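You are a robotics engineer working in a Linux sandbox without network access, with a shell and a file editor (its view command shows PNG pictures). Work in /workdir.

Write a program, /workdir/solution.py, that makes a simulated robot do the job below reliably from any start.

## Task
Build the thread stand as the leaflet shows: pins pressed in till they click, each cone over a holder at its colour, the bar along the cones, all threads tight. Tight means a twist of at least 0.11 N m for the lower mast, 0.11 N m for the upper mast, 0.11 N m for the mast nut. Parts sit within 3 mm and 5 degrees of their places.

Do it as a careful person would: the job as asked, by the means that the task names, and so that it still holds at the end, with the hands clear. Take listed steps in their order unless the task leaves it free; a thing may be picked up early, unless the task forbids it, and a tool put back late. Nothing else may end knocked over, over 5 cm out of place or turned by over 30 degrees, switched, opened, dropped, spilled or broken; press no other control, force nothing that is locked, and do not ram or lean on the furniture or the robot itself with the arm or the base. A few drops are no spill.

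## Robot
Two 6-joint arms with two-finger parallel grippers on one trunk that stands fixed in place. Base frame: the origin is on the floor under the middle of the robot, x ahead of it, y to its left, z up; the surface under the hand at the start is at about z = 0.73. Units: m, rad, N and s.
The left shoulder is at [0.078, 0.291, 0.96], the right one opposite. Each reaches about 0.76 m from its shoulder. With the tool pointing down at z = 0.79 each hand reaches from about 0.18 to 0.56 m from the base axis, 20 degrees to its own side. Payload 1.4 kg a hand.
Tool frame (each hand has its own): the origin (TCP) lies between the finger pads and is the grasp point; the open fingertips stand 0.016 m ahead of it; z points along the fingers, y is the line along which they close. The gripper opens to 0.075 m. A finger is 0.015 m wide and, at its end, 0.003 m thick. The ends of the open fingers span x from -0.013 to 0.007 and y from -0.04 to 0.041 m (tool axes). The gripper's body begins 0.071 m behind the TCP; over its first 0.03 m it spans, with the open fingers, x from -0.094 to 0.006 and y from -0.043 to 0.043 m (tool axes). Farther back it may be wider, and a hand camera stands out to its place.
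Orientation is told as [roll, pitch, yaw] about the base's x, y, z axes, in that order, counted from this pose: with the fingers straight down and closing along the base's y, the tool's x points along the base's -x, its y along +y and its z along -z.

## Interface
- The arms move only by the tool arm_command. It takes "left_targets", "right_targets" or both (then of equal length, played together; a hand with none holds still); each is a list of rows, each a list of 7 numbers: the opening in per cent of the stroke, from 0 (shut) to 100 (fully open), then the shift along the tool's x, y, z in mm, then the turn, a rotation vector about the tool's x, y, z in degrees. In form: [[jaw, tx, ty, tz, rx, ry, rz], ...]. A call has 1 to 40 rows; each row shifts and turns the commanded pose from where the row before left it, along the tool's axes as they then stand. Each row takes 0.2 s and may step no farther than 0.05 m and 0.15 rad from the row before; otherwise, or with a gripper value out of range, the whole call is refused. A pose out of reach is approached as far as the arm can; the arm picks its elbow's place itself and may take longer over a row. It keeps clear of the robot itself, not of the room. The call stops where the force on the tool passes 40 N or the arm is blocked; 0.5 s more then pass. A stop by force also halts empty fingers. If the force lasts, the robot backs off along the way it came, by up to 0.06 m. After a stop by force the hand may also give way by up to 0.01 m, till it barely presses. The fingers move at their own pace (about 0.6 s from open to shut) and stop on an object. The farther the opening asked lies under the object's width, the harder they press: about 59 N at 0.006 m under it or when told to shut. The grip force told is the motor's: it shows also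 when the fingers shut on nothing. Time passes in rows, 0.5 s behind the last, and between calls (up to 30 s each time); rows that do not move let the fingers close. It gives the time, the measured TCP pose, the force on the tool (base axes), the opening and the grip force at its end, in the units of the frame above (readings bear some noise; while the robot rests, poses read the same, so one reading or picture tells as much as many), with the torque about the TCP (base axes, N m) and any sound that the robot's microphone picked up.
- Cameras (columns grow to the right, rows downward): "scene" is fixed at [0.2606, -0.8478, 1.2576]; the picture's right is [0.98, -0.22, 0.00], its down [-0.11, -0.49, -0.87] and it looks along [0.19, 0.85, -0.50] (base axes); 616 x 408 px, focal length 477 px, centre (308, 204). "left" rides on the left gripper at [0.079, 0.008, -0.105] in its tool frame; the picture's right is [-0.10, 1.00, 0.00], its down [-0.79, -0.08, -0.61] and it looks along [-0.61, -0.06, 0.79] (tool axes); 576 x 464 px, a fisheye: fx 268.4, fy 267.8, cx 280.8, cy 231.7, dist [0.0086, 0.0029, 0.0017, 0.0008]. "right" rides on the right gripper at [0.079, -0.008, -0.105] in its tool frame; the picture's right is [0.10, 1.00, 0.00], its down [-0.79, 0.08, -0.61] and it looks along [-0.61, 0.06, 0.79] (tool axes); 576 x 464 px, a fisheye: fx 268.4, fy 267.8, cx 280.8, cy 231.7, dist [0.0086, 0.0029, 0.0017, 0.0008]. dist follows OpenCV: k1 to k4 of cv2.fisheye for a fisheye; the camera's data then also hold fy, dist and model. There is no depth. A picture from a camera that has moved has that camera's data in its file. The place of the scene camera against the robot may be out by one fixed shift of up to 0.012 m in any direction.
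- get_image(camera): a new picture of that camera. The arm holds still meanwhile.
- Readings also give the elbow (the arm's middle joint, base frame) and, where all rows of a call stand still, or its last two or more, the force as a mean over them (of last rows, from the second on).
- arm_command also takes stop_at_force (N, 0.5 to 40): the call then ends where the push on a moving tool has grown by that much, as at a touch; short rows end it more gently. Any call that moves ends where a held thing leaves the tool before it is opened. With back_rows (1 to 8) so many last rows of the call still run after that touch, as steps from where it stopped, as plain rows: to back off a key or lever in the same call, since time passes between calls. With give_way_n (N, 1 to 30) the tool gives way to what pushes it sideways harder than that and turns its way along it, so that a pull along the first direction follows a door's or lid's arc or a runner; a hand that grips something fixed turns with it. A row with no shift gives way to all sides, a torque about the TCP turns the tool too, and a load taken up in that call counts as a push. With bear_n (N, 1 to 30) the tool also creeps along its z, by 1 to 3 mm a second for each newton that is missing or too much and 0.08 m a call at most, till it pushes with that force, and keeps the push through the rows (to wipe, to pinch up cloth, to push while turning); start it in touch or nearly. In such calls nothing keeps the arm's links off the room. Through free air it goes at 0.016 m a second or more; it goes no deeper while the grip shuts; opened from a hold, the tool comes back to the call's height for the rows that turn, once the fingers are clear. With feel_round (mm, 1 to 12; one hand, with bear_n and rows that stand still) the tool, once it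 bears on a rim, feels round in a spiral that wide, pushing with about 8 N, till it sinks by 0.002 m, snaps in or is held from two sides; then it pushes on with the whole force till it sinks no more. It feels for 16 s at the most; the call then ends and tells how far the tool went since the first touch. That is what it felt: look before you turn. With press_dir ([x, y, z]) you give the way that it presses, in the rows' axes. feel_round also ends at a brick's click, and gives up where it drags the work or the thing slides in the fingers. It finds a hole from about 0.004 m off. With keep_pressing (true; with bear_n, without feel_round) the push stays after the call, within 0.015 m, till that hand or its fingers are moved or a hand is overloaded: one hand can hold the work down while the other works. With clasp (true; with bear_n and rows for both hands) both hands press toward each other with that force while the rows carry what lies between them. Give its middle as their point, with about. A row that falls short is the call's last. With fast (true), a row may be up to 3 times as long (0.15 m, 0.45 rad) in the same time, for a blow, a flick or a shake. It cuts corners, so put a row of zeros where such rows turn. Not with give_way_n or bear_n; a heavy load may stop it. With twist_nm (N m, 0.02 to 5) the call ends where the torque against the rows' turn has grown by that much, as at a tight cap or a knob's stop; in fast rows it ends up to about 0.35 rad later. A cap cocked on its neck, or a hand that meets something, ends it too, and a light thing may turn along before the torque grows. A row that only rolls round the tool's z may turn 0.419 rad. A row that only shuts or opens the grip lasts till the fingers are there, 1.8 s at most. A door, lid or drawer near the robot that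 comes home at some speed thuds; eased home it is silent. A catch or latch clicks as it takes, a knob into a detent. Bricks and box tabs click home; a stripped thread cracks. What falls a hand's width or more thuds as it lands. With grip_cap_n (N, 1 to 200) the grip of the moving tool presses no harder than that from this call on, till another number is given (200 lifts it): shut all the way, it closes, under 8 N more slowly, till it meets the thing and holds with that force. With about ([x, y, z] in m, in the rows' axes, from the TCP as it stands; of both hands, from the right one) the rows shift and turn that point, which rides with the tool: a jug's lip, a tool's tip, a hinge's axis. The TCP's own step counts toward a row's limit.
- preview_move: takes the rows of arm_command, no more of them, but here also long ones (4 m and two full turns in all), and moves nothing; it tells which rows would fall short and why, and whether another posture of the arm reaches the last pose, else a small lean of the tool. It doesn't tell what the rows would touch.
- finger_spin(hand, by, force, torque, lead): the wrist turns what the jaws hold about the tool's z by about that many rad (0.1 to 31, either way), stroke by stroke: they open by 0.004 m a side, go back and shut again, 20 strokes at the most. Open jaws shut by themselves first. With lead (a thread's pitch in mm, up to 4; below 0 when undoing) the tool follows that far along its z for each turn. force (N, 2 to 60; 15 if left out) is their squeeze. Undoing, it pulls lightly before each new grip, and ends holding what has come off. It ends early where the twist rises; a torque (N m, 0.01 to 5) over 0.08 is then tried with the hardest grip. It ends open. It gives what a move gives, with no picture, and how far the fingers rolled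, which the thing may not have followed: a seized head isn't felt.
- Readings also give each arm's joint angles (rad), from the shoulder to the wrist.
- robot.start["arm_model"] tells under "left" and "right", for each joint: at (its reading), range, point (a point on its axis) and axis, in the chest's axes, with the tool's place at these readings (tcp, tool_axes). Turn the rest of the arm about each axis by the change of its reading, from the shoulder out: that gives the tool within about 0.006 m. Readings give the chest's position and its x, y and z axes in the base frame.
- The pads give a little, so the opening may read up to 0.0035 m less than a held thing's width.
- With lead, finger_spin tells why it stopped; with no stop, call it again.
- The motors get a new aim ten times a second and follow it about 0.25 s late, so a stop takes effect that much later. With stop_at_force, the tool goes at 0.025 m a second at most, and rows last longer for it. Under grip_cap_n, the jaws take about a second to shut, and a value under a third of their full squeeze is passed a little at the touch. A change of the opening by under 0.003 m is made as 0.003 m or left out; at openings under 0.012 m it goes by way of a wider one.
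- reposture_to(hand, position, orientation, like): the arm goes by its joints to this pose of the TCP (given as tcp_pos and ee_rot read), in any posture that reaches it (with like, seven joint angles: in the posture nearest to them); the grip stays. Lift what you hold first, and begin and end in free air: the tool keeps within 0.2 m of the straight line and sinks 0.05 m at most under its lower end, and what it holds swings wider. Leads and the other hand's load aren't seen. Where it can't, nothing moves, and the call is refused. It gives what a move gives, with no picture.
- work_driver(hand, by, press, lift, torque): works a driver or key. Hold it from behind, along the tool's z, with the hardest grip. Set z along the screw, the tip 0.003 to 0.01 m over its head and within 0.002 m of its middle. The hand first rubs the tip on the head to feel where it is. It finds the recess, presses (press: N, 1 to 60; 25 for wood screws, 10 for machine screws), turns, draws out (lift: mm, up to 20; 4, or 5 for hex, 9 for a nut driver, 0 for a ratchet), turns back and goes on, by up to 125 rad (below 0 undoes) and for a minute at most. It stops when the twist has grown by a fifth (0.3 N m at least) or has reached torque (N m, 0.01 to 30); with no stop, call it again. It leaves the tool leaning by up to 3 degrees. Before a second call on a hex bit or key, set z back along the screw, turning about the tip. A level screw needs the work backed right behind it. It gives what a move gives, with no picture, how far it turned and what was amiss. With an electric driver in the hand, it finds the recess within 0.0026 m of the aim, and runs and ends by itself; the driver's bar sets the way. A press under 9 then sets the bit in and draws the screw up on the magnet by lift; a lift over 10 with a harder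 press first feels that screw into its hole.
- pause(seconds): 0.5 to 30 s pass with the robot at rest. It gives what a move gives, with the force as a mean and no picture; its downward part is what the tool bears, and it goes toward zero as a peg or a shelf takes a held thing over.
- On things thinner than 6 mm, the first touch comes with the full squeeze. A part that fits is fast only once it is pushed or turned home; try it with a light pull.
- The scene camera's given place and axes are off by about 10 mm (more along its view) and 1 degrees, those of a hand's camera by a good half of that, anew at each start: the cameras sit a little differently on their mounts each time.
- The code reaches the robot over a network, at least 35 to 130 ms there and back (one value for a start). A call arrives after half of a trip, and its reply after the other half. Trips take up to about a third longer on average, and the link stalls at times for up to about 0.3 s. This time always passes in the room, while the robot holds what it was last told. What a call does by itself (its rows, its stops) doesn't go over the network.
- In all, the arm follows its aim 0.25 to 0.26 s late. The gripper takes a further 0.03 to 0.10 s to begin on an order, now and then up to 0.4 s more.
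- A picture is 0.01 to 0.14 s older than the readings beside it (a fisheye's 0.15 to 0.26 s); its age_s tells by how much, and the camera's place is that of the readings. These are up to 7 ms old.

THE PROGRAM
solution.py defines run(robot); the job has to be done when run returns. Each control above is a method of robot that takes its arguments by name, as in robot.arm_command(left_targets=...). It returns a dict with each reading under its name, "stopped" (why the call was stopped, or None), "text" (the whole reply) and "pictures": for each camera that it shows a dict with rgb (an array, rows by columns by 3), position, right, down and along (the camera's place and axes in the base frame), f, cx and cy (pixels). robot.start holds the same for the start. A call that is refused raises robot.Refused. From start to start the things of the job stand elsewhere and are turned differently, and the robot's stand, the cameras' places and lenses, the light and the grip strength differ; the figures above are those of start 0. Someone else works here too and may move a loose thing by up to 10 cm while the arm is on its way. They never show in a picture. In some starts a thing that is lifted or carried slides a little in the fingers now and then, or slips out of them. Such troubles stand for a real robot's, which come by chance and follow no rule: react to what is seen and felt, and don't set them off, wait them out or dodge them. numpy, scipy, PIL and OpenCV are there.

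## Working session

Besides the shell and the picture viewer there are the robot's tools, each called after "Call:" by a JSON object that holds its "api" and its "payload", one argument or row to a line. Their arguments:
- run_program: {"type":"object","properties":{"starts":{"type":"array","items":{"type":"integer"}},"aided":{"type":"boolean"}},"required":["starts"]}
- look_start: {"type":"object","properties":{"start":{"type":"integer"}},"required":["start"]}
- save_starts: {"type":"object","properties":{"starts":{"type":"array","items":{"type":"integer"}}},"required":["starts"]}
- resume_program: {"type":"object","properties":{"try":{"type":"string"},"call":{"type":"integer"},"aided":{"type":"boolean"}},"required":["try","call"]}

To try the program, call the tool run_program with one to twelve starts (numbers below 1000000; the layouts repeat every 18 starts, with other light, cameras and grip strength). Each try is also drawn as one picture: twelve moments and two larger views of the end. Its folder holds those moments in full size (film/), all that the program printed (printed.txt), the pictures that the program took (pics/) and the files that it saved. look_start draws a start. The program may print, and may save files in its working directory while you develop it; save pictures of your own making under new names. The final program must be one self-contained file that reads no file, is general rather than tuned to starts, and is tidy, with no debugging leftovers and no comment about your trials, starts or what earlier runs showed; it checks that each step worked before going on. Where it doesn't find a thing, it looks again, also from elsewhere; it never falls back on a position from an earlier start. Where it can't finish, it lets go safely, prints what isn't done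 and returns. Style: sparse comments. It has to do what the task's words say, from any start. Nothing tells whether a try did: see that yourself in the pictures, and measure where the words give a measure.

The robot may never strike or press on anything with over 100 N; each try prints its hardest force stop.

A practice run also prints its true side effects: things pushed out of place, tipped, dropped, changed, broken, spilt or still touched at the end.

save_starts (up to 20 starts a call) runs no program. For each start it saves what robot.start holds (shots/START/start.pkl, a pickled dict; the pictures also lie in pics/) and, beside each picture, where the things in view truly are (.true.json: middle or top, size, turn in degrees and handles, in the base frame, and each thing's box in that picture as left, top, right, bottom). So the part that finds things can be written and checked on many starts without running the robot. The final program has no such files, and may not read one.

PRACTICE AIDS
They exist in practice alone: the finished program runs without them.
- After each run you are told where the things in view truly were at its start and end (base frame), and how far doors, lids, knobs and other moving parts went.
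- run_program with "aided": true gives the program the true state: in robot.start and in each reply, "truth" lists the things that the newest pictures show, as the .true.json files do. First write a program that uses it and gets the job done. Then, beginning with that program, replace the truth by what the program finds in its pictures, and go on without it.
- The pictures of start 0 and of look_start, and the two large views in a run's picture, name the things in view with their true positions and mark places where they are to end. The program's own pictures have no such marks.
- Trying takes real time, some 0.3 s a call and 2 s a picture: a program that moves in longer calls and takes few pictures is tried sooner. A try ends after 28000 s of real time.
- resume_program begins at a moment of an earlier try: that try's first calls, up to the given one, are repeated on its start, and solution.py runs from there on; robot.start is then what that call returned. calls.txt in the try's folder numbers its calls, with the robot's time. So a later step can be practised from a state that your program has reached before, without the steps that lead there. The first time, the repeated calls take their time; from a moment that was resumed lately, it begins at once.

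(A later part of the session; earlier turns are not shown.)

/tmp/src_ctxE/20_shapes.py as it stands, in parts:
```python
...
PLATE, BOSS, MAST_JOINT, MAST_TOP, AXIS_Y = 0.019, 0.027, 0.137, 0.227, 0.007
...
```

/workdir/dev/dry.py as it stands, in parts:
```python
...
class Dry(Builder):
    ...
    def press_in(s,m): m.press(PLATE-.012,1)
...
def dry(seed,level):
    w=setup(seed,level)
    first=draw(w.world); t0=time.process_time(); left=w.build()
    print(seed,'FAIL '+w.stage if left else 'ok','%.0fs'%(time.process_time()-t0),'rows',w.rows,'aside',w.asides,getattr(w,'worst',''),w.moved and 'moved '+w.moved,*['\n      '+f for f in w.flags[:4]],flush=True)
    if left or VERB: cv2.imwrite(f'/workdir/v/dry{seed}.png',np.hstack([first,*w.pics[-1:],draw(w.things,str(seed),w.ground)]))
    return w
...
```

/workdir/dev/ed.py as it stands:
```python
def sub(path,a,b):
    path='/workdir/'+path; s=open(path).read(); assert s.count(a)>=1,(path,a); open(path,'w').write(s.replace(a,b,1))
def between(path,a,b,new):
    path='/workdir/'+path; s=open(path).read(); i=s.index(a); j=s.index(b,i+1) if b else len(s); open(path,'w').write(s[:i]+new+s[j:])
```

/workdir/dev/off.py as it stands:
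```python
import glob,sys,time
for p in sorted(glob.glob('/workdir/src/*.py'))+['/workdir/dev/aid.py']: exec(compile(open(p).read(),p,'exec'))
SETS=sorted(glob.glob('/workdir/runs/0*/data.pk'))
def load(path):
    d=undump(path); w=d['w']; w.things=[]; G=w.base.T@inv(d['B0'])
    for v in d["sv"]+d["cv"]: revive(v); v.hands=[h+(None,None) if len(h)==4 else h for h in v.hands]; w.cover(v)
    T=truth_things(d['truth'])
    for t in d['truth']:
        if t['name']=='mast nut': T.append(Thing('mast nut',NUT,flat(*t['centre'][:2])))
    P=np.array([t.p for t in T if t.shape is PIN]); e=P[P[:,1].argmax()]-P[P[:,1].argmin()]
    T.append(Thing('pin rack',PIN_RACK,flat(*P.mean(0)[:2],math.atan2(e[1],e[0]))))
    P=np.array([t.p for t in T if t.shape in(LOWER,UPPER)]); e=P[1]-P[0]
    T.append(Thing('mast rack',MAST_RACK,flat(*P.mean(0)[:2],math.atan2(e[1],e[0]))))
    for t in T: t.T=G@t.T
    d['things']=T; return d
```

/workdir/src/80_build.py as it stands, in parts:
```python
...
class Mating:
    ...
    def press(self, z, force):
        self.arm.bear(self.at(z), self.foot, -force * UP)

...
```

```bash
cd /workdir; cat src/35_finding.py
```

```text
# ---------------------------------------------------------------- finding things
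# A paint is a tint against the bare table (lightness, red over blue, green over both, as logarithms) and its scatter.

PAINTS = {"table": ((0, 0, 0), (0.1, 0.02, 0.012)), "plate": ((-0.47, -0.07, 0.02), (0.12, 0.025, 0.015)),
          "cream": ((0.15, 0.09, 0.005), (0.2, 0.022, 0.015)), "wood": ((-0.5, 0.46, 0.07), (0.25, 0.06, 0.02)),
          "yellow": ((-0.3, 1.25, 0.42), (0.3, 0.3, 0.12)), "steel": ((-0.32, 0.02, 0.005), (0.1, 0.03, 0.015)),
          "dark": ((-1.2, 0.015, 0), (0.28, 0.04, 0.025)), "black": ((-1.85, -0.02, 0), (0.3, 0.07, 0.04)),
          "brown": ((-1.5, 0.6, -0.01), (0.3, 0.1, 0.04)), "blue": ((-1.0, -0.62, 0.01), (0.35, 0.1, 0.04)),
          "red": ((-1.5, 1.04, -0.57), (0.35, 0.15, 0.08))}
CELL = 0.004
CELLS = np.moveaxis(np.mgrid[0.12:0.82:CELL, -0.68:0.68:CELL], 0, -1)


def likeness(tints, paint):
    mean, scatter = np.float32(PAINTS[paint])
    return 1 / (1 + (np.square((tints - mean) / scatter).sum(-1) / 8) ** 2)


def evidence(views, X, paint, against="table", but=()):
    """For points: 1 where all views show this paint there, -1 where they show the other. Also how many views told."""
    total, count = np.zeros(X.shape[:-1]), np.zeros(X.shape[:-1])
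    for view in views:
        uv = view.project(X)
        free = view.sample(view.depth(but), uv, cv2.INTER_NEAREST) > norm(X - view.T[:3, 3], axis=-1)
        tints = view.sample(view.tints(), uv)
        total += free * (likeness(tints, paint) - (likeness(tints, against) if against else 0))
        count += free
    return total / (count + 0.5), count


def cells_at(z):
    return np.dstack([CELLS, np.full(CELLS.shape[:2], TABLE + z)])


def bare_table(views):
    """How surely each cell was seen to be bare table."""
    bare = [evidence([view], cells_at(0), "table", None)[0] for view in views]
    return np.float32(np.minimum(np.sum(bare, 0), 1))


def sweep(views, bare, paint, outline, z, yaws=(0.0,), allowed=True):
    """Places on the table where a flat cut through a thing, at the height z, would explain the colours seen."""
    seen = evidence(views, cells_at(z), paint)[0].astype(np.float32)
    filled, half = np.maximum(seen, 0) ** 2, int(norm(outline, axis=1).max() / CELL) + 10
    near = np.moveaxis(np.mgrid[-half:half + 1, -half:half + 1], 0, -1) * CELL
    sides = np.roll(outline, -1, 0) - outline
    normals = sides[:, ::-1] * (1, -1) / norm(sides, axis=1, keepdims=True)

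    def outside(P):
        return (P @ normals.T - (outline * normals).sum(1)).max(-1)

    def mean(image, mask):
        return cv2.filter2D(image, -1, np.float32(mask / mask.sum()), borderType=cv2.BORDER_CONSTANT)

    scores = []
    for yaw in yaws:
        gap = outside(near @ rotv([0, 0, yaw])[:2, :2])
        score = mean(seen, gap < max(-0.002, gap.min() + 0.0025)) - 1.5 * mean(filled, (gap > 0.005) & (gap < 0.016))
        scores.append(score * np.minimum(2.5 * mean(bare, (gap > 0.008) & (gap < 0.035)), 1))
    best, turn = np.where(allowed, np.max(scores, 0), -1), np.argmax(scores, 0)
    while best.max() > 0.15:
        cell = np.unravel_index(best.argmax(), best.shape)
        p, yaw = CELLS[cell], yaws[turn[cell]]
        for _ in range(2):
            own = outside((CELLS - p) @ rotv([0, 0, yaw])[:2, :2]) < 0.006
            weight = filled[own] + 1e-9
            p = np.average(CELLS[own], 0, weight)
            (xx, xy), (_, yy) = np.cov(CELLS[own].T, aweights=weight)
            yaw += wrap(math.atan2(2 * xy, xx - yy) / 2 - yaw, math.pi) * (len(yaws) > 1)
        yield float(best[cell]), flat(*p, yaw)
        best[outside((CELLS - CELLS[cell]) @ rotv([0, 0, yaw])[:2, :2]) < 0.02] = -1


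def standing(views, bare, shape, paint, allowed=True, foot=0.0):
    if isinstance(shape, Lathe):
        z, yaws = 0.45 * shape.height, (0.0,)
        outline = ring((0, 0, 0), shape.radius_at(z), 12)
    else:
        z, yaws = shape.height - 0.004 * (paint != "plate"), np.arange(45) * 4 * DEG
        outline = corners(-shape.x, shape.x, -shape.y, shape.y, 0)
    for score, T in sweep(views, bare, paint, outline[:, :2], foot + z, yaws, allowed):
        yield score, raised(T, foot)


def confirm(views, thing, slack):
    """Fits a thing's edges in the views that show most of it. Gives the mean score, the pose and the merit."""
    sizes = [(len(s.E) * s.share / norm(v.T[:3, 3] - thing.p), k) for k, v in enumerate(views)
             for s in [Sight(v, v.depth([thing, *thing.under]), thing.shape, thing.T)] if s.share > 0.4]
    best = [views[k] for _, k in sorted(sizes, reverse=True)[:3 + thing.fallen]]
    if not best:
        return 0.0, thing.T, -np.inf
    turn = slack / max(norm(thing.shape.balls[:, :3] @ thing.T[:2, :3].T, axis=1).max(), 0.05)
    T = Fit(best, [thing], thing.T, thing.doubt(slack, 0.0005, 0.002, turn)).T
    cov = level_spread(T, 0.001, 0.0005, 0.002, 0.005)
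    fits = [Fit([v], [thing], T, cov + camera_doubt(v, T, 0.001, 0.002), False) for v in best]
    return float(np.mean([fit.score for fit in fits])), T, float(np.mean([fit.merit for fit in fits]))


def relief(things):
    """The height of what stands on each cell."""
    top = np.zeros(CELLS.shape[:2], np.float32)
    for X in sorted((tf(t.T, X) for t in things for X in t.shape.slices), key=lambda X: X[:, 2].max()):
        outline = np.int32(np.round((X[:, 1::-1] - CELLS[0, 0, ::-1]) / CELL))
        cv2.fillConvexPoly(top, cv2.convexHull(outline), X[:, 2].max() - TABLE)
    return top


def lookup(grid, X):
    index = np.int32(np.round((X - np.r_[CELLS[0, 0], TABLE + CELL / 2][:X.shape[-1]]) / CELL))
    return grid[tuple(np.clip(index[..., k], 0, n - 1) for k, n in enumerate(grid.shape))]


def signs(view, paint):
    """How much each pixel speaks for a paint; steel mirrors its surroundings and shows mostly by its contrast."""
    tints = view.tints()
    shown = likeness(tints, paint) - np.maximum(likeness(tints, "table"), likeness(tints, "plate"))
    if paint == "steel":
        contrast = cv2.GaussianBlur(np.hypot(*np.gradient(tints[..., 0])), (0, 0), 1.2) ** 2
        shown = np.maximum(shown / 2, 2 * contrast / (contrast + 0.04 ** 2) - 1)
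        shown = (shown + cv2.morphologyEx(shown, cv2.MORPH_CLOSE, cv2.getStructuringElement(cv2.MORPH_ELLIPSE, (11, 11)))) / 2
    return shown


def volume(views, paint, base):
    """The evidence for a paint in each cell of the space over the table."""
    X = np.float32(np.stack([cells_at(z) for z in np.arange(CELL / 2, 0.15, CELL)], 2))
    total, count = np.zeros((2, *X.shape[:3]), np.float32)
    for view in views:
        depths = view.depth(), view.depth([base])
        shown = np.minimum(signs(view, paint), np.where(depths[1] < 9, 0.2 if paint == "steel" else 1, 1)).astype(np.float32)
        for k in range(X.shape[2]):
            uv, distance = view.project(X[:, :, k]), norm(X[:, :, k] - view.T[:3, 3], axis=-1)
            weight = (view.sample(depths[k * CELL > PLATE], uv, cv2.INTER_NEAREST) > distance) * (0.3 / distance) ** 2
            total[:, :, k] += weight * view.sample(shown, uv)
            count[:, :, k] += weight
    return total / (count + 0.5)


def resting(seen, top, known, shape):
    """The likeliest poses of a part that has come to rest anyhow: on the table, on other things or across them."""
    every = 1 + int(shape.radius > 0.02)
    known = cv2.GaussianBlur(known, (0, 0), 0.025 / CELL)
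    likely = seen.max(-1) * np.minimum(2.5 * known, 1)
    cells = CELLS[::every, ::every].reshape(-1, 2)[np.argsort(-likely[::every, ::every], axis=None)[:2500 // every ** 2]]
    for pitches in shape.pitches:
        R = np.array([rotv([0, pitch, 0]) for pitch in pitches])
        skin, found = (shape.skin - shape.middle) @ R.transpose(0, 2, 1), []
        for yaw in np.arange(0, 360, 4 if len(pitches) > 1 else 90) * DEG:
            turn = rotv([0, 0, yaw])
            heights = (lookup(top, cells[:, None, None] + skin[..., :1] * turn[:2, 0]) - skin[..., 2]).max(-1)
            middle, A = np.c_[cells, TABLE + heights.min(1)], turn @ R[heights.argmin(1)]
            inner, outer = (lookup(seen, middle[:, None] + (X - shape.middle) @ A.transpose(0, 2, 1))
                            for X in (shape.inner, shape.outer))
            score = (inner.mean(1) - np.maximum(outer, 0).mean(1)) * np.minimum(2.5 * lookup(known, cells), 1)
            found += [(score[k], pose(A[k], middle[k] - A[k] @ shape.middle)) for k in np.argsort(-score)[:40]]
        kept = []
        for score, T in sorted(found, key=lambda f: -f[0]):
            if score < 0.12 or len(kept) == (10 if len(pitches) > 1 else 4):
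                break
            if not any(norm(tf(T - other, shape.middle)) < 0.015 + 0.25 * shape.size
                       and np.trace(T[:3, :3].T @ other[:3, :3]) > (2 if len(pitches) > 1 else -2) for other in kept):
                kept.append(T)
                yield score, T


def label_order(sightings):
    """The colours of the base's labels, from views of it and its pose in each."""
    cost = np.zeros((4, 4))
    for view, T in sightings:
        depth = view.depth()
        for k, x in enumerate(STATIONS):
            X = tf(T, np.mgrid[x - 0.022:x + 0.0221:0.002, -0.048:-0.0359:0.002, PLATE:1].reshape(3, -1).T)
            uv = view.project(X)
            if np.all(view.sample(depth, uv, cv2.INTER_NEAREST) > norm(X - view.T[:3, 3], axis=1) - 0.04):
                tints = view.sample(view.tints(), uv)
                hue = tints[tints[:, 0] < np.median(tints[:, 0])].mean(0)[1:]
                cost[k] += [norm((hue - 0.7 * np.array(PAINTS[c][0][1:])) * (1, 2)) for c in COLOURS]
        view.forget()
    return tuple(COLOURS[c] for c in min(itertools.permutations(range(4)), key=lambda order: cost[range(4), order].sum()))
```

```bash
cd /workdir; ls runs/044_start155/pics | sed -n 1,400p | awk -F_ '$1>=230 && $1<=266' | grep png | tr '\n' ' '; cat dev/show.py
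```

```text
230_right.png 233_right.png 235_right.png 237_right.png 240_left.png 242_left.png 245_left.png 247_left.png 250_right.png 252_right.png 254_right.png 256_right.png 260_left.png import sys, cv2, numpy as np, glob
# show.py out cols scale files...
out=sys.argv[1]; cols=int(sys.argv[2]); sc=float(sys.argv[3]); ims=[]
for f in sys.argv[4:]:
    im=cv2.imread(f); c=np.zeros((464,616 if any('scene' in g or 'film' in g for g in sys.argv[4:]) else 576,3),np.uint8)
    if im.shape[0]>c.shape[0] or im.shape[1]>c.shape[1]:
        k=min(c.shape[0]/im.shape[0],c.shape[1]/im.shape[1]); im=cv2.resize(im,None,fx=k,fy=k,interpolation=cv2.INTER_AREA)
    c[:im.shape[0],:im.shape[1]]=im[:c.shape[0],:c.shape[1]]
    c=cv2.resize(c,None,fx=sc,fy=sc,interpolation=cv2.INTER_CUBIC if sc>1 else cv2.INTER_AREA)
    cv2.putText(c,f.split('/')[-1][:-4],(5,16),0,.5,(0,255,255),1); ims.append(c)
while len(ims)%cols: ims.append(ims[0]*0)
cv2.imwrite(out,np.vstack([np.hstack(ims[i:i+cols]) for i in range(0,len(ims),cols)]))
```

```bash
cd /workdir; P=runs/044_start155/pics; python3 dev/show.py /tmp/a.png 2 1.2 $P/240_left.png $P/242_left.png $P/245_left.png $P/247_left.png; grep -n "Trouble\|truth\|rescue" runs/044_start155/out.txt | cut -c1-200
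```

```text
83:Trouble: the spool pin slipped out of the fingers.
85:   truth [('spool pin', [0.536, 0.208, 0.734], 90)]
230:Trouble: the spool pin isn't in sight.
232:   truth []
318:Trouble: the spool pin isn't in sight.
320:   truth []
388:Trouble: the spool pin isn't in sight.
390:   truth []
485:Trouble: the spool pin isn't in sight.
487:   truth []
573:Trouble: the spool pin isn't in sight.
575:   truth []
645:  #792 rescue spool pin -inf None
646:Trouble: the fallen spool pin can't be taken.
648:   truth []
```

View /tmp/a.png

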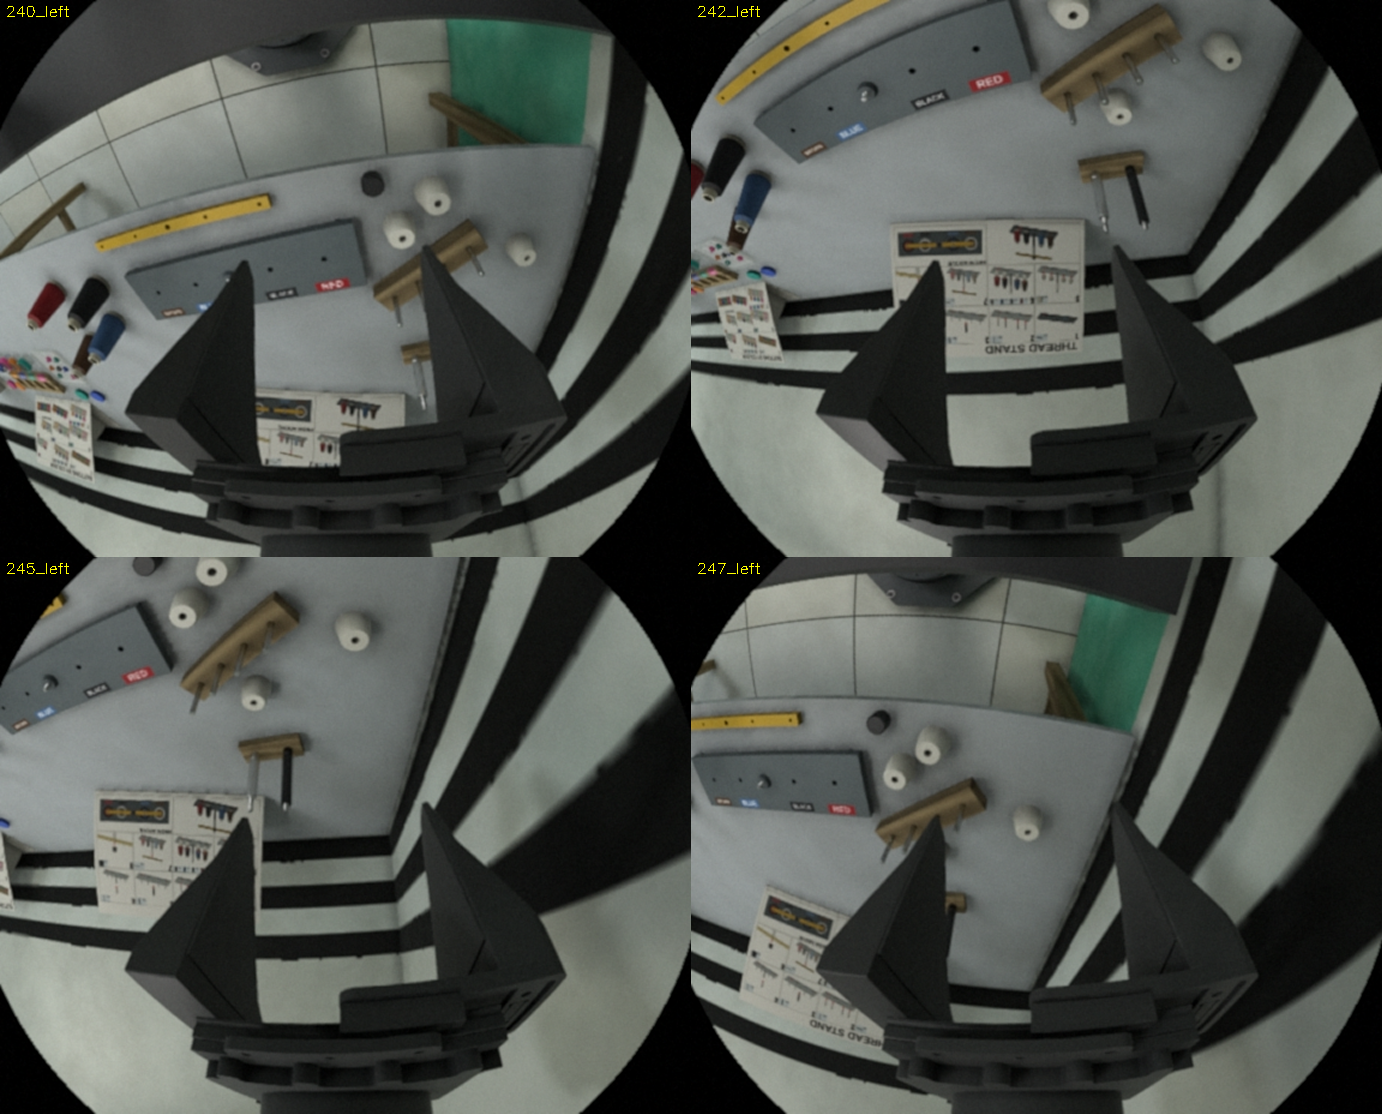

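```bash
cd /workdir; cat dev/dry2.sh; cat dev/dry.py | head -120; cat dev/build.py
```

```text
#!/bin/bash
# dry2.sh first last level
m=$(( ($1+$2)/2 )); cd /workdir
timeout ${T:-540} python3 dev/dry.py $1 $m $3 > /tmp/d1.txt 2>&1 &
timeout ${T:-540} python3 dev/dry.py $m $2 $3 > /tmp/d2.txt 2>&1; wait; cat /tmp/d1.txt /tmp/d2.txt | sed "s/'//g; s/rows [0-9]* aside//"
"""dry run of the planning: perfect arms, known things.  python3 dev/dry.py first last [level]"""
import os; os.environ['OMP_NUM_THREADS']=os.environ['OPENBLAS_NUM_THREADS']='1'
exec(open('/workdir/dev/off.py').read())
import traceback
ALL=pickle.load(open('/workdir/dev/all.pk','rb')); VERB=os.environ.get('V')
def mk(n,T): return Thing(n,Base() if 'base' in n else KINDS[n].shape,T.copy())
def draw(things,title='',ground=None):
    im=np.full((330,520,3),255,np.uint8)
    def P(X): X=np.atleast_2d(X); return np.c_[260-X[:,1]*400,340-X[:,0]*400].astype(np.int32)
    for t in things:
        col={'red':(0,0,255),'blu':(255,0,0),'bro':(30,70,130),'bla':(0,0,0),'thr':(0,200,255),'mas':(255,0,255),'low':(0,0,0),'upp':(150,150,150)}.get(t.name[:3],(0,150,0))
        cv2.polylines(im,[cv2.convexHull(P(tf(t.T,np.vstack(t.shape.slices))))],True,col,2)
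    if ground is not None: cv2.polylines(im,[P(ground[:,0])],True,(220,220,220),1)
    for y in(.3,-.3): cv2.circle(im,tuple(P([.06,y])[0]),4,(0,0,0),-1); cv2.circle(im,tuple(P([.06,y])[0]),240,(200,200,200),1)
    cv2.putText(im,title,(10,20),0,.5,(0,0,0),1); cv2.rectangle(im,(0,0),(519,329),(0,0,0)); return im
def groups(things):
    G=[[t] for t in things if t.shape not in FAST]
    for g in G: g+=[t for t in things if t.shape in FAST and t.seat is None and SLOTS[t.shape][0]==g[0].name]
    return G
def gap(g,things):
    rest=[t for t in things if t not in g]
    return min((Solids(rest).distance(tf(t.T,t.shape.balls[:,:3]))-t.shape.balls[:,3]).min() for t in g)
def nudge(rng,g,things,far,turn,least=.012,lim=None):
    old=[t.T for t in g]
    for _ in range(50):
        a=rng.uniform(0,7); d=far*rng.uniform(.5,1); c=g[0].p
        M=shift(c[0]+d*math.cos(a),c[1]+d*math.sin(a),0)@flat(0,0,rng.uniform(-turn,turn),0)@shift(-c[0],-c[1],0)
        for t,T in zip(g,old): t.T=M@T
        if gap(g,things)>least and .2<g[0].p[0]<.72 and -.6<g[0].p[1]<.55 and (lim is None or g[0].p[1]<lim): return True
        for t,T in zip(g,old): t.T=T
def layout(seed,level):
    rng=np.random.default_rng(seed); things=[mk(*x) for x in ALL[seed%18]]
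    if not any(t.shape is NUT for t in things):
        n=Thing('mast nut',NUT,np.eye(4)); things.append(n)
        while True:
            n.T=flat(rng.uniform(.28,.62),rng.uniform(-.36,.15))
            if gap([n],things)>.025: break
    if level:
        M=shift(rng.normal(0,.008*level),rng.normal(0,.015*level),0)@shift(.45,0,0)@flat(0,0,rng.normal(0,.02*level),0)@shift(-.45,0,0)
        for t in things: t.T=M@t.T
        for g in groups(things): nudge(rng,g,things,.02*level,.1*level,.02)
    return things,rng
def no_learn(*a): pass
class Dummy: T=np.eye(4)
def lying(s): return math.pi/2+min(np.arange(0,.3,.005),key=lambda a:tf(stance(s,math.pi/2+a),s.middle)[2])
class Fit:
    score=0
    def __init__(s,*a): pass
class DryArm(Arm):
    def play(s,poses,jaws=None,**o):
        w=s.w; s.text,s.stopped='',None; w.calls+=1; w.rows+=len(poses)
        if 'twist_nm' in o and w.turned>THREADED[s.held.shape]/PITCH-.3: s.text='torque grew'; return False
        Q=[s.kin.ik(T) for T in poses]
        if any(q is None for q in Q): w.flag('UNREACH %s'%where()); raise Trouble('unreachable row')
        by=where()
        if 'go' not in by.split('<')[:2]:
            c=s.T@s.grip if s.held else s.T; p=c[:3,3]
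            near=[t for t in w.things if t is s.held or t.shape in HOLDS and (norm((t.p-p)[:2])<.02 or t.shape is BAR and norm(t.p-p)<.08) or t is w.base and 'haul' in by]
            g=w.room(s,near,alone='pass_over' in by,load=False).clearance(Q[::2]).min()
            if g<-.004: w.flag('TOUCH %.0f %s'%(g*1e3,by))
        s.way=0.; s.q=Q[-1]; s.command=s.reading=poses[-1]
        if jaws: s.jaw=jaws[-1]
        if s.jaw: s.width=s.jaw
        elif s.held: s.width=HOLDS[s.held.shape].across-.001
        else: s.width=w.expect
        return True
    def realign(s): s.adrift=False
    def strain(s,*a): return np.zeros(6)
def where(): return '<'.join(f.name for f in traceback.extract_stack()[-3:-8:-1] if f.name not in('follow','slide'))
_press=Mating.press
Mating.press=lambda s,z,f:_press(s,z-.0015*(sys._getframe(1).f_code.co_name=='offer'),f)
class Dry(Builder):
    def flag(s,m):
        if m not in s.flags: s.flags.append(m)
    def look(s,arm):
        for a in s.arms:
            if a.held: a.held.T=a.T@a.grip
        return Dummy
    def cover(s,v): pass
    def sight(s,thing,v):
        if thing is s.base and sys._getframe(1).f_code.co_name=='haul' and s.hauled:
            s.hauled=False; return thing.T@shift(0,AXIS_Y,0)@flat(*s.rng.normal(0,.003,2),s.rng.normal(0,.04),0)@shift(0,-AXIS_Y,0)
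        s.hauled=sys._getframe(1).f_code.co_name=='haul'
        return thing.T
    def haul(s,*a): s.expect=.007; super().haul(*a)
    def grasp(s,plan):
        s.expect=HOLDS[plan.thing.shape].across-.001; s.picks+=1
        if s.picks==s.victim and (plan.thing.shape not in FAST or s.loose(plan.thing.name)):
            g=[g for g in groups(s.things) if plan.thing in g][0]
            if nudge(s.rng,g,s.things,.1,.3,lim=s.bounds.left-.07): s.moved=g[0].name; raise Trouble('moved')
        return super().grasp(plan)
    def check_things(s,v): pass
    def frame_in(s,v): return s.base.T
    def search(s,*a): pass
    def pick(s,plan):
        s.src=plan.thing.p.copy(); super().pick(plan)
    def offer(s,arm,seat):
        t=arm.held; s.offers+=1
        if s.offers in s.drops and not t.fallen:
            goal=seated(s.base.T,seat)[:3,3]; rest=[x for x in s.things if x is not t]; top=relief(rest); S=Solids(rest+CHEST)
            for _ in range(500):
                p=s.src+s.rng.uniform(0,.8)*(goal-s.src)+s.rng.normal(0,.04,3); sh=t.shape
                if sh is BAR: sh=EDGEWISE; T=flat(*p[:2],s.rng.uniform(0,7))
                else: T=flat(*p[:2],s.rng.uniform(0,7))@stance(sh,math.pi if sh in(HOLDER,NUT) and s.rng.random()<.25 else lying(sh))
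                z=lookup(top,tf(T,sh.middle)[None,:2])[0]
                if z>.025: continue
                T=raised(T,z)
                if (S.distance(tf(T,sh.balls[:,:3]))-sh.balls[:,3]).min()>-.001 and p[0]>.2: break
            else: return super().offer(arm,seat)
            t.T,t.shape,t.fallen,t.under=T,sh,True,[s.base]*int(z>0); arm.held=None; arm.width=0
            s.asides.append('DROP '+t.name[-6:]+' on'*int(z>0)+' inv'*int(lean_of(T)>3)); s.pics.append(draw(s.things,t.name,s.ground)); raise Slip(t)
        return super().offer(arm,seat)
    def regard_held(s,arm,v,d=False):
        if s.sides and s.side_view(arm) is None: s.flag('noside '+arm.held.name[-6:])
    def press_in(s,m): m.press(PLATE-.012,1)
    def bar_turn(s,bar):
        if all(s.vantage(arm,bar,lambda way:0,.17) is None for arm in s.arms): s.flag('no bar view')
        return 0
    def examine(s,*a): return 1,np.zeros(6)
    def find_base(s): s.things=[]; s.survey(); s.things=[s.base]; s.bounds=s.bounds._replace(far=max(s.bounds.far,tf(s.base.T,corners(-.195,.195,-.055,.055,0))[:,0].max()+.04))
import sys,glob
parts=sorted(glob.glob('/workdir/src/*.py'))
txt=''.join(open(p).read() for p in parts).rstrip()+'\n'
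if len(sys.argv)==1: txt=''.join(l for l in txt.splitlines(True) if not l.rstrip().endswith('#dev'))
for extra in sys.argv[1:]: txt+='\n\n'+open('/workdir/dev/'+extra).read()
open('/workdir/solution.py','w').write(txt); compile(txt,'solution.py','exec')
```

```bash
cd /workdir; python3 - <<'EOF'
import sys; sys.path.insert(0,'/workdir/dev')
from ed import *
sub('dev/dry.py',"    def press_in(s,m): m.press(PLATE-.012,1)\n","")
sub('dev/dry.py',"class Dry(Builder):","Mating.press_in=lambda s,seat:s.press(PLATE-.012,1) or True\nclass Dry(Builder):")
EOF
sed -n 120,200p dev/dry.py; time dev/dry2.sh 0 18 0
```

```text
    def find_base(s): s.things=[]; s.survey(); s.things=[s.base]; s.bounds=s.bounds._replace(far=max(s.bounds.far,tf(s.base.T,corners(-.195,.195,-.055,.055,0))[:,0].max()+.04))
    def calibrate(s,count,doubt):
        for arm in s.arms:
            s.rest(s.other(arm)); arm.jaw=STROKE; Q=list(s.calibration_looks(arm,count))
            if len(Q)<count: s.flag('few looks')
            for q in Q[:2]: s.go(arm,q)
    def list_things(s,views): s.things=list(s.world)
def dev_note(w,*a):
    if VERB and a[0] in('plan','aside','site','rescue','passes'): print('  ',*map(fmt,a))
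    if a[0]=='plan' and a[1]<getattr(w,'worst',(9,))[0] and a[1]>-9: w.worst=(round(float(a[1]),2),a[2][1][-6:])
    if a[0]=='site': w.asides.append('site %.2f %.2f'%tuple(a[2])+' bar'*bool(a[3])+' legs %d'%len(a[1]))
    if a[0]=='aside': w.asides.append(a[1].split()[-1])
    if a[0]=='passes': w.asides+=['lay']*len(a[2])
def dev_mark(w,*a): w.stage=a[0]
def dev_lag(*a): pass
def dev_fit(*a): pass
def dev_trouble(w):
    e=sys.exc_info()
    if str(e[1])!='moved': w.flag('%s: %s @%s'%(w.stage,e[1],'<'.join(f.name for f in traceback.extract_tb(e[2])[::-1][:4])))
_print=print
def print(*a,**k):
    if VERB or not str(a[0]).startswith(('Trouble','Giving')): _print(*a,**k)
def setup(seed,level):
    class R: start=pickle.load(open(f'/workdir/shots/{seed%18}/start.pkl','rb')); Refused=KeyError
    w=Dry(R); w.world,w.rng=layout(seed,level); w.base=w.world[[t.name for t in w.world].index('cone stand base')]; w.base.shape.order=COLOURS
    w.flags,w.calls,w.rows,w.picks,w.asides,w.stage,w.moved,w.hauled=[],0,0,0,[],'start','',False
    w.offers=0; w.pics=[]; w.drops=set(w.rng.choice(np.arange(1,20),int(os.environ.get('DROPS',0)),False))
    w.victim=int(w.rng.integers(1,19)) if level else -1; w.sides=bool(os.environ.get('SIDES'))
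    for a in w.arms:
        a.__class__=DryArm; a.w=w; a.friction=np.zeros(6); a.learn=no_learn; a.cal.set(a.cal.MEAN+w.rng.normal(size=29)*a.cal.SIGMA*(level>0)*.8)
    return w
def dry(seed,level):
    w=setup(seed,level)
    first=draw(w.world); t0=time.process_time(); left=w.build()
    print(seed,'FAIL '+w.stage if left else 'ok','%.0fs'%(time.process_time()-t0),'rows',w.rows,'aside',w.asides,getattr(w,'worst',''),w.moved and 'moved '+w.moved,*['\n      '+f for f in w.flags[:4]],flush=True)
    if left or VERB: cv2.imwrite(f'/workdir/v/dry{seed}.png',np.hstack([first,*w.pics[-1:],draw(w.things,str(seed),w.ground)]))
    return w
if __name__=='__main__':
    for seed in range(int(sys.argv[1]),int(sys.argv[2])): dry(seed,float(sys.argv[3]) if len(sys.argv)>3 else 0)
0 ok 22s  [site 0.53 0.44 bar legs 1, nut] (1.26, d cone) 
1 ok 17s  [site 0.53 0.44 bar legs 1, cone, holder] (1.35, d cone) 
2 ok 19s  [site 0.53 0.43 bar legs 1, holder, holder] (1.33, de bar) 
3 ok 18s  [site 0.52 0.49 bar legs 1] (1.21, de bar) 
4 ok 17s  [site 0.58 0.57 bar legs 1, holder, cone] (1.03, de bar) 
5 ok 31s  [site 0.53 0.49 bar legs 1, cone, holder, holder, nut, cone] (1.36, de bar) 
6 ok 20s  [site 0.50 0.46 bar legs 1, holder, holder] (1.18, d cone) 
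7 ok 31s  [site 0.48 0.49 bar legs 1, holder, cone, cone] (0.82, holder) 
8 ok 20s  [site 0.53 0.47 bar legs 1, holder, nut] (1.45, st nut) 
9 ok 28s  [site 0.48 0.49 bar legs 1, cone, holder, nut] (1.14, st nut) 
10 ok 18s  [site 0.57 0.41 bar legs 1, cone, cone, holder] (1.25, st nut) 
11 ok 24s  [site 0.53 0.45 bar legs 1, cone, holder, holder, nut, holder] (1.19, d cone) 
12 ok 20s  [site 0.49 0.49 legs 0, cone] (1.35, de bar) 
13 ok 23s  [site 0.54 0.43 bar legs 1, holder, holder, nut, holder] (1.34, de bar) 
14 ok 22s  [site 0.55 0.45 bar legs 1, cone, holder, holder, nut] (1.22, d cone) 
15 ok 22s  [site 0.49 0.52 bar legs 1, holder, nut] (0.89, holder) 
16 ok 23s  [site 0.49 0.49 bar legs 1] (1.24, de bar) 
17 ok 22s  [site 0.54 0.44 bar legs 2, cone, cone, holder, holder, nut, holder] (1.35, de bar) 
real	3m23.916s
user	6m38.149s
sys	0m1.800s
```

```bash
cd /workdir; python3 dev/build.py aid.py
```

```text
(no output)
```

Call:
{"api": "run_program", "payload": {
  "starts": [156,157,158,159,160,161,162,163],
  "aided": true
}}

```text
start 156: the program ran to its end; ended at 1549 s after 690 calls; force stops 0; side effects: none; picture: runs/048_start156/film.png
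truly, at the start (base frame, m): cone stand base middle [0.455, 0.005, 0.749], turned 95.0 degrees; cone holder middle [0.261, 0.479, 0.748], turned 17.0 degrees; brown thread cone middle [0.378, -0.368, 0.785], turned 78.0 degrees; cone holder middle [0.262, 0.305, 0.748], turned 122.0 degrees; blue thread cone middle [0.248, -0.215, 0.785], turned 0.0 degrees; cone holder middle [0.258, 0.226, 0.748], turned 122.0 degrees; black thread cone middle [0.5, -0.25, 0.785], turned 138.0 degrees; cone holder middle [0.302, 0.135, 0.748], turned -122.0 degrees; red thread cone middle [0.338, -0.467, 0.785], turned 128.0 degrees; thread guide bar middle [0.321, -0.101, 0.736], turned -91.0 degrees; spool pin middle [0.337, 0.437, 0.776], turned 9.0 degrees; spool pin middle [0.344, 0.394, 0.776], turned 9.0 degrees; spool pin middle [0.351, 0.35, 0.776], turned 9.0 degrees; spool pin middle [0.358, 0.307, 0.776], turned 9.0 degrees; lower mast middle [0.489, 0.345, 0.807], turned 20.0 degrees; upper mast middle [0.51, 0.289, 0.804], turned 20.0 degrees
truly, at the end (base frame, m): cone stand base middle [0.455, 0.005, 0.749], turned 95.0 degrees; brown thread cone middle [0.46, -0.14, 0.804], turned 127.0 degrees; blue thread cone middle [0.454, -0.06, 0.804], turned -24.0 degrees; black thread cone middle [0.442, 0.067, 0.804], turned 136.0 degrees; red thread cone middle [0.436, 0.149, 0.804], turned -151.0 degrees; thread guide bar middle [0.449, 0.006, 0.963], turned -84.0 degrees; lower mast middle [0.448, 0.005, 0.818], turned -22.0 degrees; upper mast middle [0.448, 0.005, 0.925], turned -12.0 degrees; mast nut middle [0.448, 0.005, 0.98], turned 110.0 degrees; pin block middle [0.344, 0.371, 0.744], turned -81.0 degrees; peg board middle [0.494, 0.318, 0.744],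 turned -70.0 degrees
The thread stand is built.

start 157: the program ran to its end; ended at 1563 s after 704 calls; force stops 0; side effects: none; picture: runs/048_start157/film.png
truly, at the start (base frame, m): cone stand base middle [0.531, -0.088, 0.749], turned -93.0 degrees; cone holder middle [0.334, 0.346, 0.748], turned 78.0 degrees; brown thread cone middle [0.61, -0.383, 0.785], turned 88.0 degrees; cone holder middle [0.334, 0.22, 0.748], turned -81.0 degrees; blue thread cone middle [0.371, -0.382, 0.785], turned 87.0 degrees; cone holder middle [0.323, 0.086, 0.748], turned -41.0 degrees; black thread cone middle [0.485, -0.386, 0.785], turned -76.0 degrees; cone holder middle [0.333, -0.004, 0.748], turned 147.0 degrees; red thread cone middle [0.456, -0.562, 0.785], turned -8.0 degrees; thread guide bar middle [0.413, -0.153, 0.736], turned -98.0 degrees; spool pin middle [0.435, 0.284, 0.776], turned 12.0 degrees; spool pin middle [0.444, 0.241, 0.776], turned 12.0 degrees; spool pin middle [0.453, 0.198, 0.776], turned 12.0 degrees; spool pin middle [0.462, 0.155, 0.776], turned 12.0 degrees; lower mast middle [0.635, 0.267, 0.807], turned 2.0 degrees; upper mast middle [0.638, 0.207, 0.804], turned 2.0 degrees
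truly, at the end (base frame, m): cone stand base middle [0.449, -0.092, 0.749], turned -99.0 degrees; brown thread cone middle [0.478, 0.049, 0.804], turned 138.0 degrees; blue thread cone middle [0.467, -0.028, 0.804], turned 137.0 degrees; black thread cone middle [0.445, -0.157, 0.804], turned 2.0 degrees; red thread cone middle [0.432, -0.236, 0.804], turned 50.0 degrees; thread guide bar middle [0.455, -0.094, 0.963], turned -99.0 degrees; lower mast middle [0.455, -0.093, 0.818], turned -38.0 degrees; upper mast middle [0.455, -0.093, 0.925], turned -29.0 degrees; mast nut middle [0.455, -0.093, 0.98], turned 155.0 degrees; pin block middle [0.447, 0.219, 0.744], turned -78.0 degrees; peg board middle [0.629, 0.238, 0.744], turned -87.0 degrees
The thread stand is built.

start 158: the program ran to its end; ended at 1948 s after 884 calls; force stops 0; side effects: none; picture: runs/048_start158/film.png
truly, at the start (base frame, m): cone stand base middle [0.569, -0.099, 0.749], turned -94.0 degrees; cone holder middle [0.389, 0.39, 0.748], turned -67.0 degrees; brown thread cone middle [0.493, -0.456, 0.785], turned -121.0 degrees; cone holder middle [0.387, 0.268, 0.748], turned -116.0 degrees; blue thread cone middle [0.354, -0.266, 0.785], turned 84.0 degrees; cone holder middle [0.374, 0.168, 0.748], turned -144.0 degrees; black thread cone middle [0.589, -0.351, 0.785], turned -88.0 degrees; cone holder middle [0.449, 0.065, 0.748], turned 116.0 degrees; red thread cone middle [0.391, -0.393, 0.785], turned -104.0 degrees; thread guide bar middle [0.43, -0.182, 0.736], turned -84.0 degrees; spool pin middle [0.487, 0.296, 0.776], turned 9.0 degrees; spool pin middle [0.494, 0.253, 0.776], turned 9.0 degrees; spool pin middle [0.5, 0.209, 0.776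], turned 9.0 degrees; spool pin middle [0.507, 0.166, 0.776], turned 9.0 degrees; lower mast middle [0.691, 0.266, 0.807], turned 19.0 degrees; upper mast middle [0.711, 0.209, 0.804], turned 19.0 degrees
truly, at the end (base frame, m): cone stand base middle [0.462, -0.082, 0.749], turned -86.0 degrees; brown thread cone middle [0.458, 0.063, 0.804], turned -58.0 degrees; blue thread cone middle [0.465, -0.018, 0.804], turned 142.0 degrees; black thread cone middle [0.472, -0.147, 0.804], turned -1.0 degrees; red thread cone middle [0.478, -0.226, 0.804], turned -47.0 degrees; thread guide bar middle [0.469, -0.081, 0.963], turned -87.0 degrees; lower mast middle [0.468, -0.082, 0.818], turned -19.0 degrees; upper mast middle [0.468, -0.082, 0.925], turned 41.0 degrees; mast nut middle [0.468, -0.082, 0.98], turned -3.0 degrees; pin block middle [0.491, 0.227, 0.744], turned -82.0 degrees
Trouble: the spool pin isn't seen in its place.
Trouble: the upper mast isn't where it was.
The thread stand is built.

start 159: the program did not end by itself; ended at 368 s after 200 calls; force stops 0; side effects: none; picture: runs/048_start159/film.png
truly, at the start (base frame, m): cone stand base middle [0.618, 0.011, 0.749], turned -101.0 degrees; cone holder middle [0.421, 0.48, 0.748], turned -137.0 degrees; brown thread cone middle [0.594, -0.316, 0.785], turned 132.0 degrees; cone holder middle [0.408, 0.37, 0.748], turned -68.0 degrees; blue thread cone middle [0.398, -0.208, 0.785], turned -123.0 degrees; cone holder middle [0.414, 0.295, 0.748], turned -164.0 degrees; black thread cone middle [0.499, -0.32, 0.785], turned -76.0 degrees; cone holder middle [0.374, 0.094, 0.748], turned -92.0 degrees; red thread cone middle [0.399, -0.304, 0.785], turned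 98.0 degrees; thread guide bar middle [0.437, 0.051, 0.736], turned -96.0 degrees; spool pin middle [0.523, 0.42, 0.776], turned 5.0 degrees; spool pin middle [0.527, 0.377, 0.776], turned 5.0 degrees; spool pin middle [0.532, 0.333, 0.776], turned 5.0 degrees; spool pin middle [0.536, 0.289, 0.776], turned 5.0 degrees; lower mast middle [0.611, 0.326, 0.807], turned 14.0 degrees; upper mast middle [0.626, 0.267, 0.804], turned 14.0 degrees
truly, at the end (base frame, m): cone stand base middle [0.469, 0.007, 0.749], turned -106.0 degrees; cone holder middle [0.421, 0.48, 0.748], turned -137.0 degrees; brown thread cone middle [0.594, -0.316, 0.785], turned 132.0 degrees; cone holder middle [0.408, 0.37, 0.748], turned -68.0 degrees; blue thread cone middle [0.545, -0.248, 0.785], turned -132.0 degrees; cone holder middle [0.414, 0.295, 0.748], turned -164.0 degrees; black thread cone middle [0.499, -0.32, 0.785], turned -76.0 degrees; cone holder middle [0.473, -0.248, 0.748], turned 164.0 degrees; red thread cone middle [0.399, -0.304, 0.785], turned 98.0 degrees; thread guide bar middle [0.362, 0.102, 0.736], turned -90.0 degrees; spool pin middle [0.523, 0.42, 0.776], turned 5.0 degrees; spool pin middle [0.527, 0.377, 0.776], turned 5.0 degrees; spool pin middle [0.532, 0.333, 0.776], turned 5.0 degrees; spool pin middle [0.536, 0.289, 0.776], turned 5.0 degrees; lower mast middle [0.611, 0.326, 0.807], turned 14.0 degrees; upper mast middle [0.626, 0.267, 0.804], turned 14.0 degrees

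start 160: the program ran to its end; ended at 1921 s after 861 calls; force stops 0; side effects: none; picture: runs/048_start160/film.png
truly, at the start (base frame, m): cone stand base middle [0.517, 0.079, 0.749], turned 86.0 degrees; cone holder middle [0.354, 0.397, 0.748], turned 9.0 degrees; brown thread cone middle [0.512, -0.383, 0.785], turned -161.0 degrees; cone holder middle [0.251, 0.375, 0.748], turned 55.0 degrees; blue thread cone middle [0.271, -0.137, 0.785], turned 173.0 degrees; cone holder middle [0.314, 0.298, 0.748], turned -64.0 degrees; black thread cone middle [0.339, -0.233, 0.785], turned -37.0 degrees; cone holder middle [0.301, 0.203, 0.748], turned 84.0 degrees; red thread cone middle [0.361, -0.329, 0.785], turned -157.0 degrees; thread guide bar middle [0.389, 0.091, 0.736], turned -88.0 degrees; spool pin middle [0.435, 0.485, 0.776], turned 2.0 degrees; spool pin middle [0.437, 0.441, 0.776], turned 2.0 degrees; spool pin middle [0.439, 0.397, 0.776], turned 2.0 degrees; spool pin middle [0.441, 0.353, 0.776], turned 2.0 degrees; lower mast middle [0.585, 0.433, 0.807], turned 8.0 degrees; upper mast middle [0.593, 0.374, 0.804], turned 8.0 degrees
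truly, at the end (base frame, m): cone stand base middle [0.459, 0.033, 0.749], turned 86.0 degrees; brown thread cone middle [0.441, -0.111, 0.804], turned -123.0 degrees; blue thread cone middle [0.447, -0.031, 0.804], turned 168.0 degrees; black thread cone middle [0.455, 0.097, 0.804], turned -32.0 degrees; red thread cone middle [0.461, 0.177, 0.804], turned -100.0 degrees; thread guide bar middle [0.452, 0.034, 0.963], turned -96.0 degrees; lower mast middle [0.452, 0.034, 0.818], turned -42.0 degrees; upper mast middle [0.452, 0.034, 0.925], turned -31.0 degrees; mast nut middle [0.452, 0.034, 0.98], turned -155.0 degrees; pin block middle [0.435, 0.418, 0.744], turned -89.0 degrees; peg board middle [0.584, 0.402, 0.744], turned -81.0 degrees
Trouble: the thread guide bar slipped out of the fingers.
The thread stand is built.

start 161: the program ran to its end; ended at 1850 s after 871 calls; force stops 0; side effects: none; picture: runs/048_start161/film.png
truly, at the start (base frame, m): cone stand base middle [0.548, -0.019, 0.749], turned -88.0 degrees; cone holder middle [0.394, 0.377, 0.748], turned 52.0 degrees; brown thread cone middle [0.509, -0.409, 0.785], turned 96.0 degrees; cone holder middle [0.321, 0.255, 0.748], turned -73.0 degrees; blue thread cone middle [0.394, -0.309, 0.785], turned -55.0 degrees; cone holder middle [0.343, 0.144, 0.748], turned 63.0 degrees; black thread cone middle [0.589, -0.299, 0.785], turned 112.0 degrees; cone holder middle [0.332, 0.045, 0.748], turned 104.0 degrees; red thread cone middle [0.403, -0.468, 0.785], turned 135.0 degrees; thread guide bar middle [0.434, -0.07, 0.736], turned -96.0 degrees; spool pin middle [0.424, 0.293, 0.776], turned 8.0 degrees; spool pin middle [0.431, 0.25, 0.776], turned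 8.0 degrees; spool pin middle [0.437, 0.206, 0.776], turned 8.0 degrees; spool pin middle [0.444, 0.163, 0.776], turned 8.0 degrees; lower mast middle [0.679, 0.285, 0.807], turned -19.0 degrees; upper mast middle [0.66, 0.228, 0.804], turned -19.0 degrees
truly, at the end (base frame, m): cone stand base middle [0.435, -0.079, 0.749], turned -82.0 degrees; brown thread cone middle [0.422, 0.065, 0.804], turned 155.0 degrees; blue thread cone middle [0.431, -0.013, 0.804], turned -6.0 degrees; black thread cone middle [0.45, -0.143, 0.804], turned -166.0 degrees; red thread cone middle [0.462, -0.22, 0.804], turned -158.0 degrees; thread guide bar middle [0.441, -0.078, 0.963], turned -82.0 degrees; lower mast middle [0.441, -0.078, 0.818], turned -45.0 degrees; upper mast middle [0.441, -0.078, 0.925], turned -52.0 degrees; mast nut middle [0.441, -0.078, 0.98], turned -34.0 degrees; pin block middle [0.433, 0.226, 0.744], turned -82.0 degrees
The thread stand is built.

start 162: the program did not end by itself; ended at 293 s after 169 calls; force stops 0; side effects: none; picture: runs/048_start162/film.png
truly, at the start (base frame, m): cone stand base middle [0.63, -0.038, 0.749], turned 85.0 degrees; cone holder middle [0.468, 0.385, 0.748], turned 102.0 degrees; brown thread cone middle [0.496, -0.423, 0.785], turned -168.0 degrees; cone holder middle [0.334, 0.197, 0.748], turned -62.0 degrees; blue thread cone middle [0.327, -0.35, 0.785], turned 153.0 degrees; cone holder middle [0.296, 0.125, 0.748], turned -77.0 degrees; black thread cone middle [0.56, -0.321, 0.785], turned -21.0 degrees; cone holder middle [0.342, -0.003, 0.748], turned -175.0 degrees; red thread cone middle [0.393, -0.447, 0.785], turned 16.0 degrees; thread guide bar middle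 [0.432, -0.061, 0.736], turned -84.0 degrees; spool pin middle [0.47, 0.312, 0.776], turned -14.0 degrees; spool pin middle [0.46, 0.269, 0.776], turned -14.0 degrees; spool pin middle [0.449, 0.227, 0.776], turned -14.0 degrees; spool pin middle [0.439, 0.184, 0.776], turned -14.0 degrees; lower mast middle [0.551, 0.269, 0.807], turned 25.0 degrees; upper mast middle [0.576, 0.215, 0.804], turned 25.0 degrees
truly, at the end (base frame, m): cone stand base middle [0.437, -0.075, 0.749], turned 88.0 degrees; cone holder middle [0.468, 0.385, 0.748], turned 102.0 degrees; brown thread cone middle [0.496, -0.423, 0.785], turned -168.0 degrees; cone holder middle [0.334, 0.197, 0.748], turned -62.0 degrees; blue thread cone middle [0.327, -0.35, 0.785], turned 153.0 degrees; cone holder middle [0.296, 0.125, 0.748], turned -77.0 degrees; black thread cone middle [0.56, -0.321, 0.785], turned -21.0 degrees; cone holder middle [0.342, -0.003, 0.748], turned -175.0 degrees; red thread cone middle [0.393, -0.447, 0.785], turned 16.0 degrees; thread guide bar middle [0.295, -0.084, 0.736], turned -81.0 degrees; spool pin middle [0.47, 0.312, 0.776], turned -14.0 degrees; spool pin middle [0.46, 0.269, 0.776], turned -14.0 degrees; spool pin middle [0.449, 0.227, 0.776], turned -14.0 degrees; spool pin middle [0.439, 0.184, 0.776], turned -14.0 degrees; lower mast middle [0.551, 0.269, 0.807], turned 25.0 degrees; upper mast middle [0.576, 0.215, 0.804], turned 25.0 degrees

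start 163: the program ran to its end; ended at 1712 s after 783 calls; force stops 0; side effects: none; picture: runs/048_start163/film.png
truly, at the start (base frame, m): cone stand base middle [0.573, -0.108, 0.749], turned -111.0 degrees; cone holder middle [0.427, 0.403, 0.748], turned -145.0 degrees; brown thread cone middle [0.496, -0.491, 0.785], turned 34.0 degrees; cone holder middle [0.352, 0.305, 0.748], turned 179.0 degrees; blue thread cone middle [0.336, -0.23, 0.785], turned -135.0 degrees; cone holder middle [0.386, 0.181, 0.748], turned -84.0 degrees; black thread cone middle [0.43, -0.385, 0.785], turned 168.0 degrees; cone holder middle [0.366, 0.099, 0.748], turned 7.0 degrees; red thread cone middle [0.331, -0.43, 0.785], turned -6.0 degrees; thread guide bar middle [0.415, -0.163, 0.736], turned -87.0 degrees; spool pin middle [0.465, 0.307, 0.776], turned -5.0 degrees; spool pin middle [0.461, 0.263, 0.776], turned -5.0 degrees; spool pin middle [0.457, 0.219, 0.776], turned -5.0 degrees; spool pin middle [0.453, 0.175, 0.776], turned -5.0 degrees; lower mast middle [0.667, 0.216, 0.807], turned 14.0 degrees; upper mast middle [0.681, 0.157, 0.804], turned 14.0 degrees
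truly, at the end (base frame, m): cone stand base middle [0.439, -0.073, 0.749], turned -118.0 degrees; brown thread cone middle [0.512, 0.052, 0.804], turned 110.0 degrees; blue thread cone middle [0.475, -0.019, 0.804], turned -179.0 degrees; black thread cone middle [0.413, -0.134, 0.804], turned -140.0 degrees; red thread cone middle [0.376, -0.205, 0.804], turned 35.0 degrees; thread guide bar middle [0.444, -0.076, 0.963], turned -120.0 degrees; lower mast middle [0.445, -0.076, 0.818], turned -22.0 degrees; upper mast middle [0.445, -0.076, 0.925], turned -14.0 degrees; mast nut middle [0.445, -0.076, 0.98], turned -141.0 degrees; pin block middle [0.457, 0.241, 0.744], turned -95.0 degrees
Trouble: the mast nut isn't where it was.
The thread stand is built.
```

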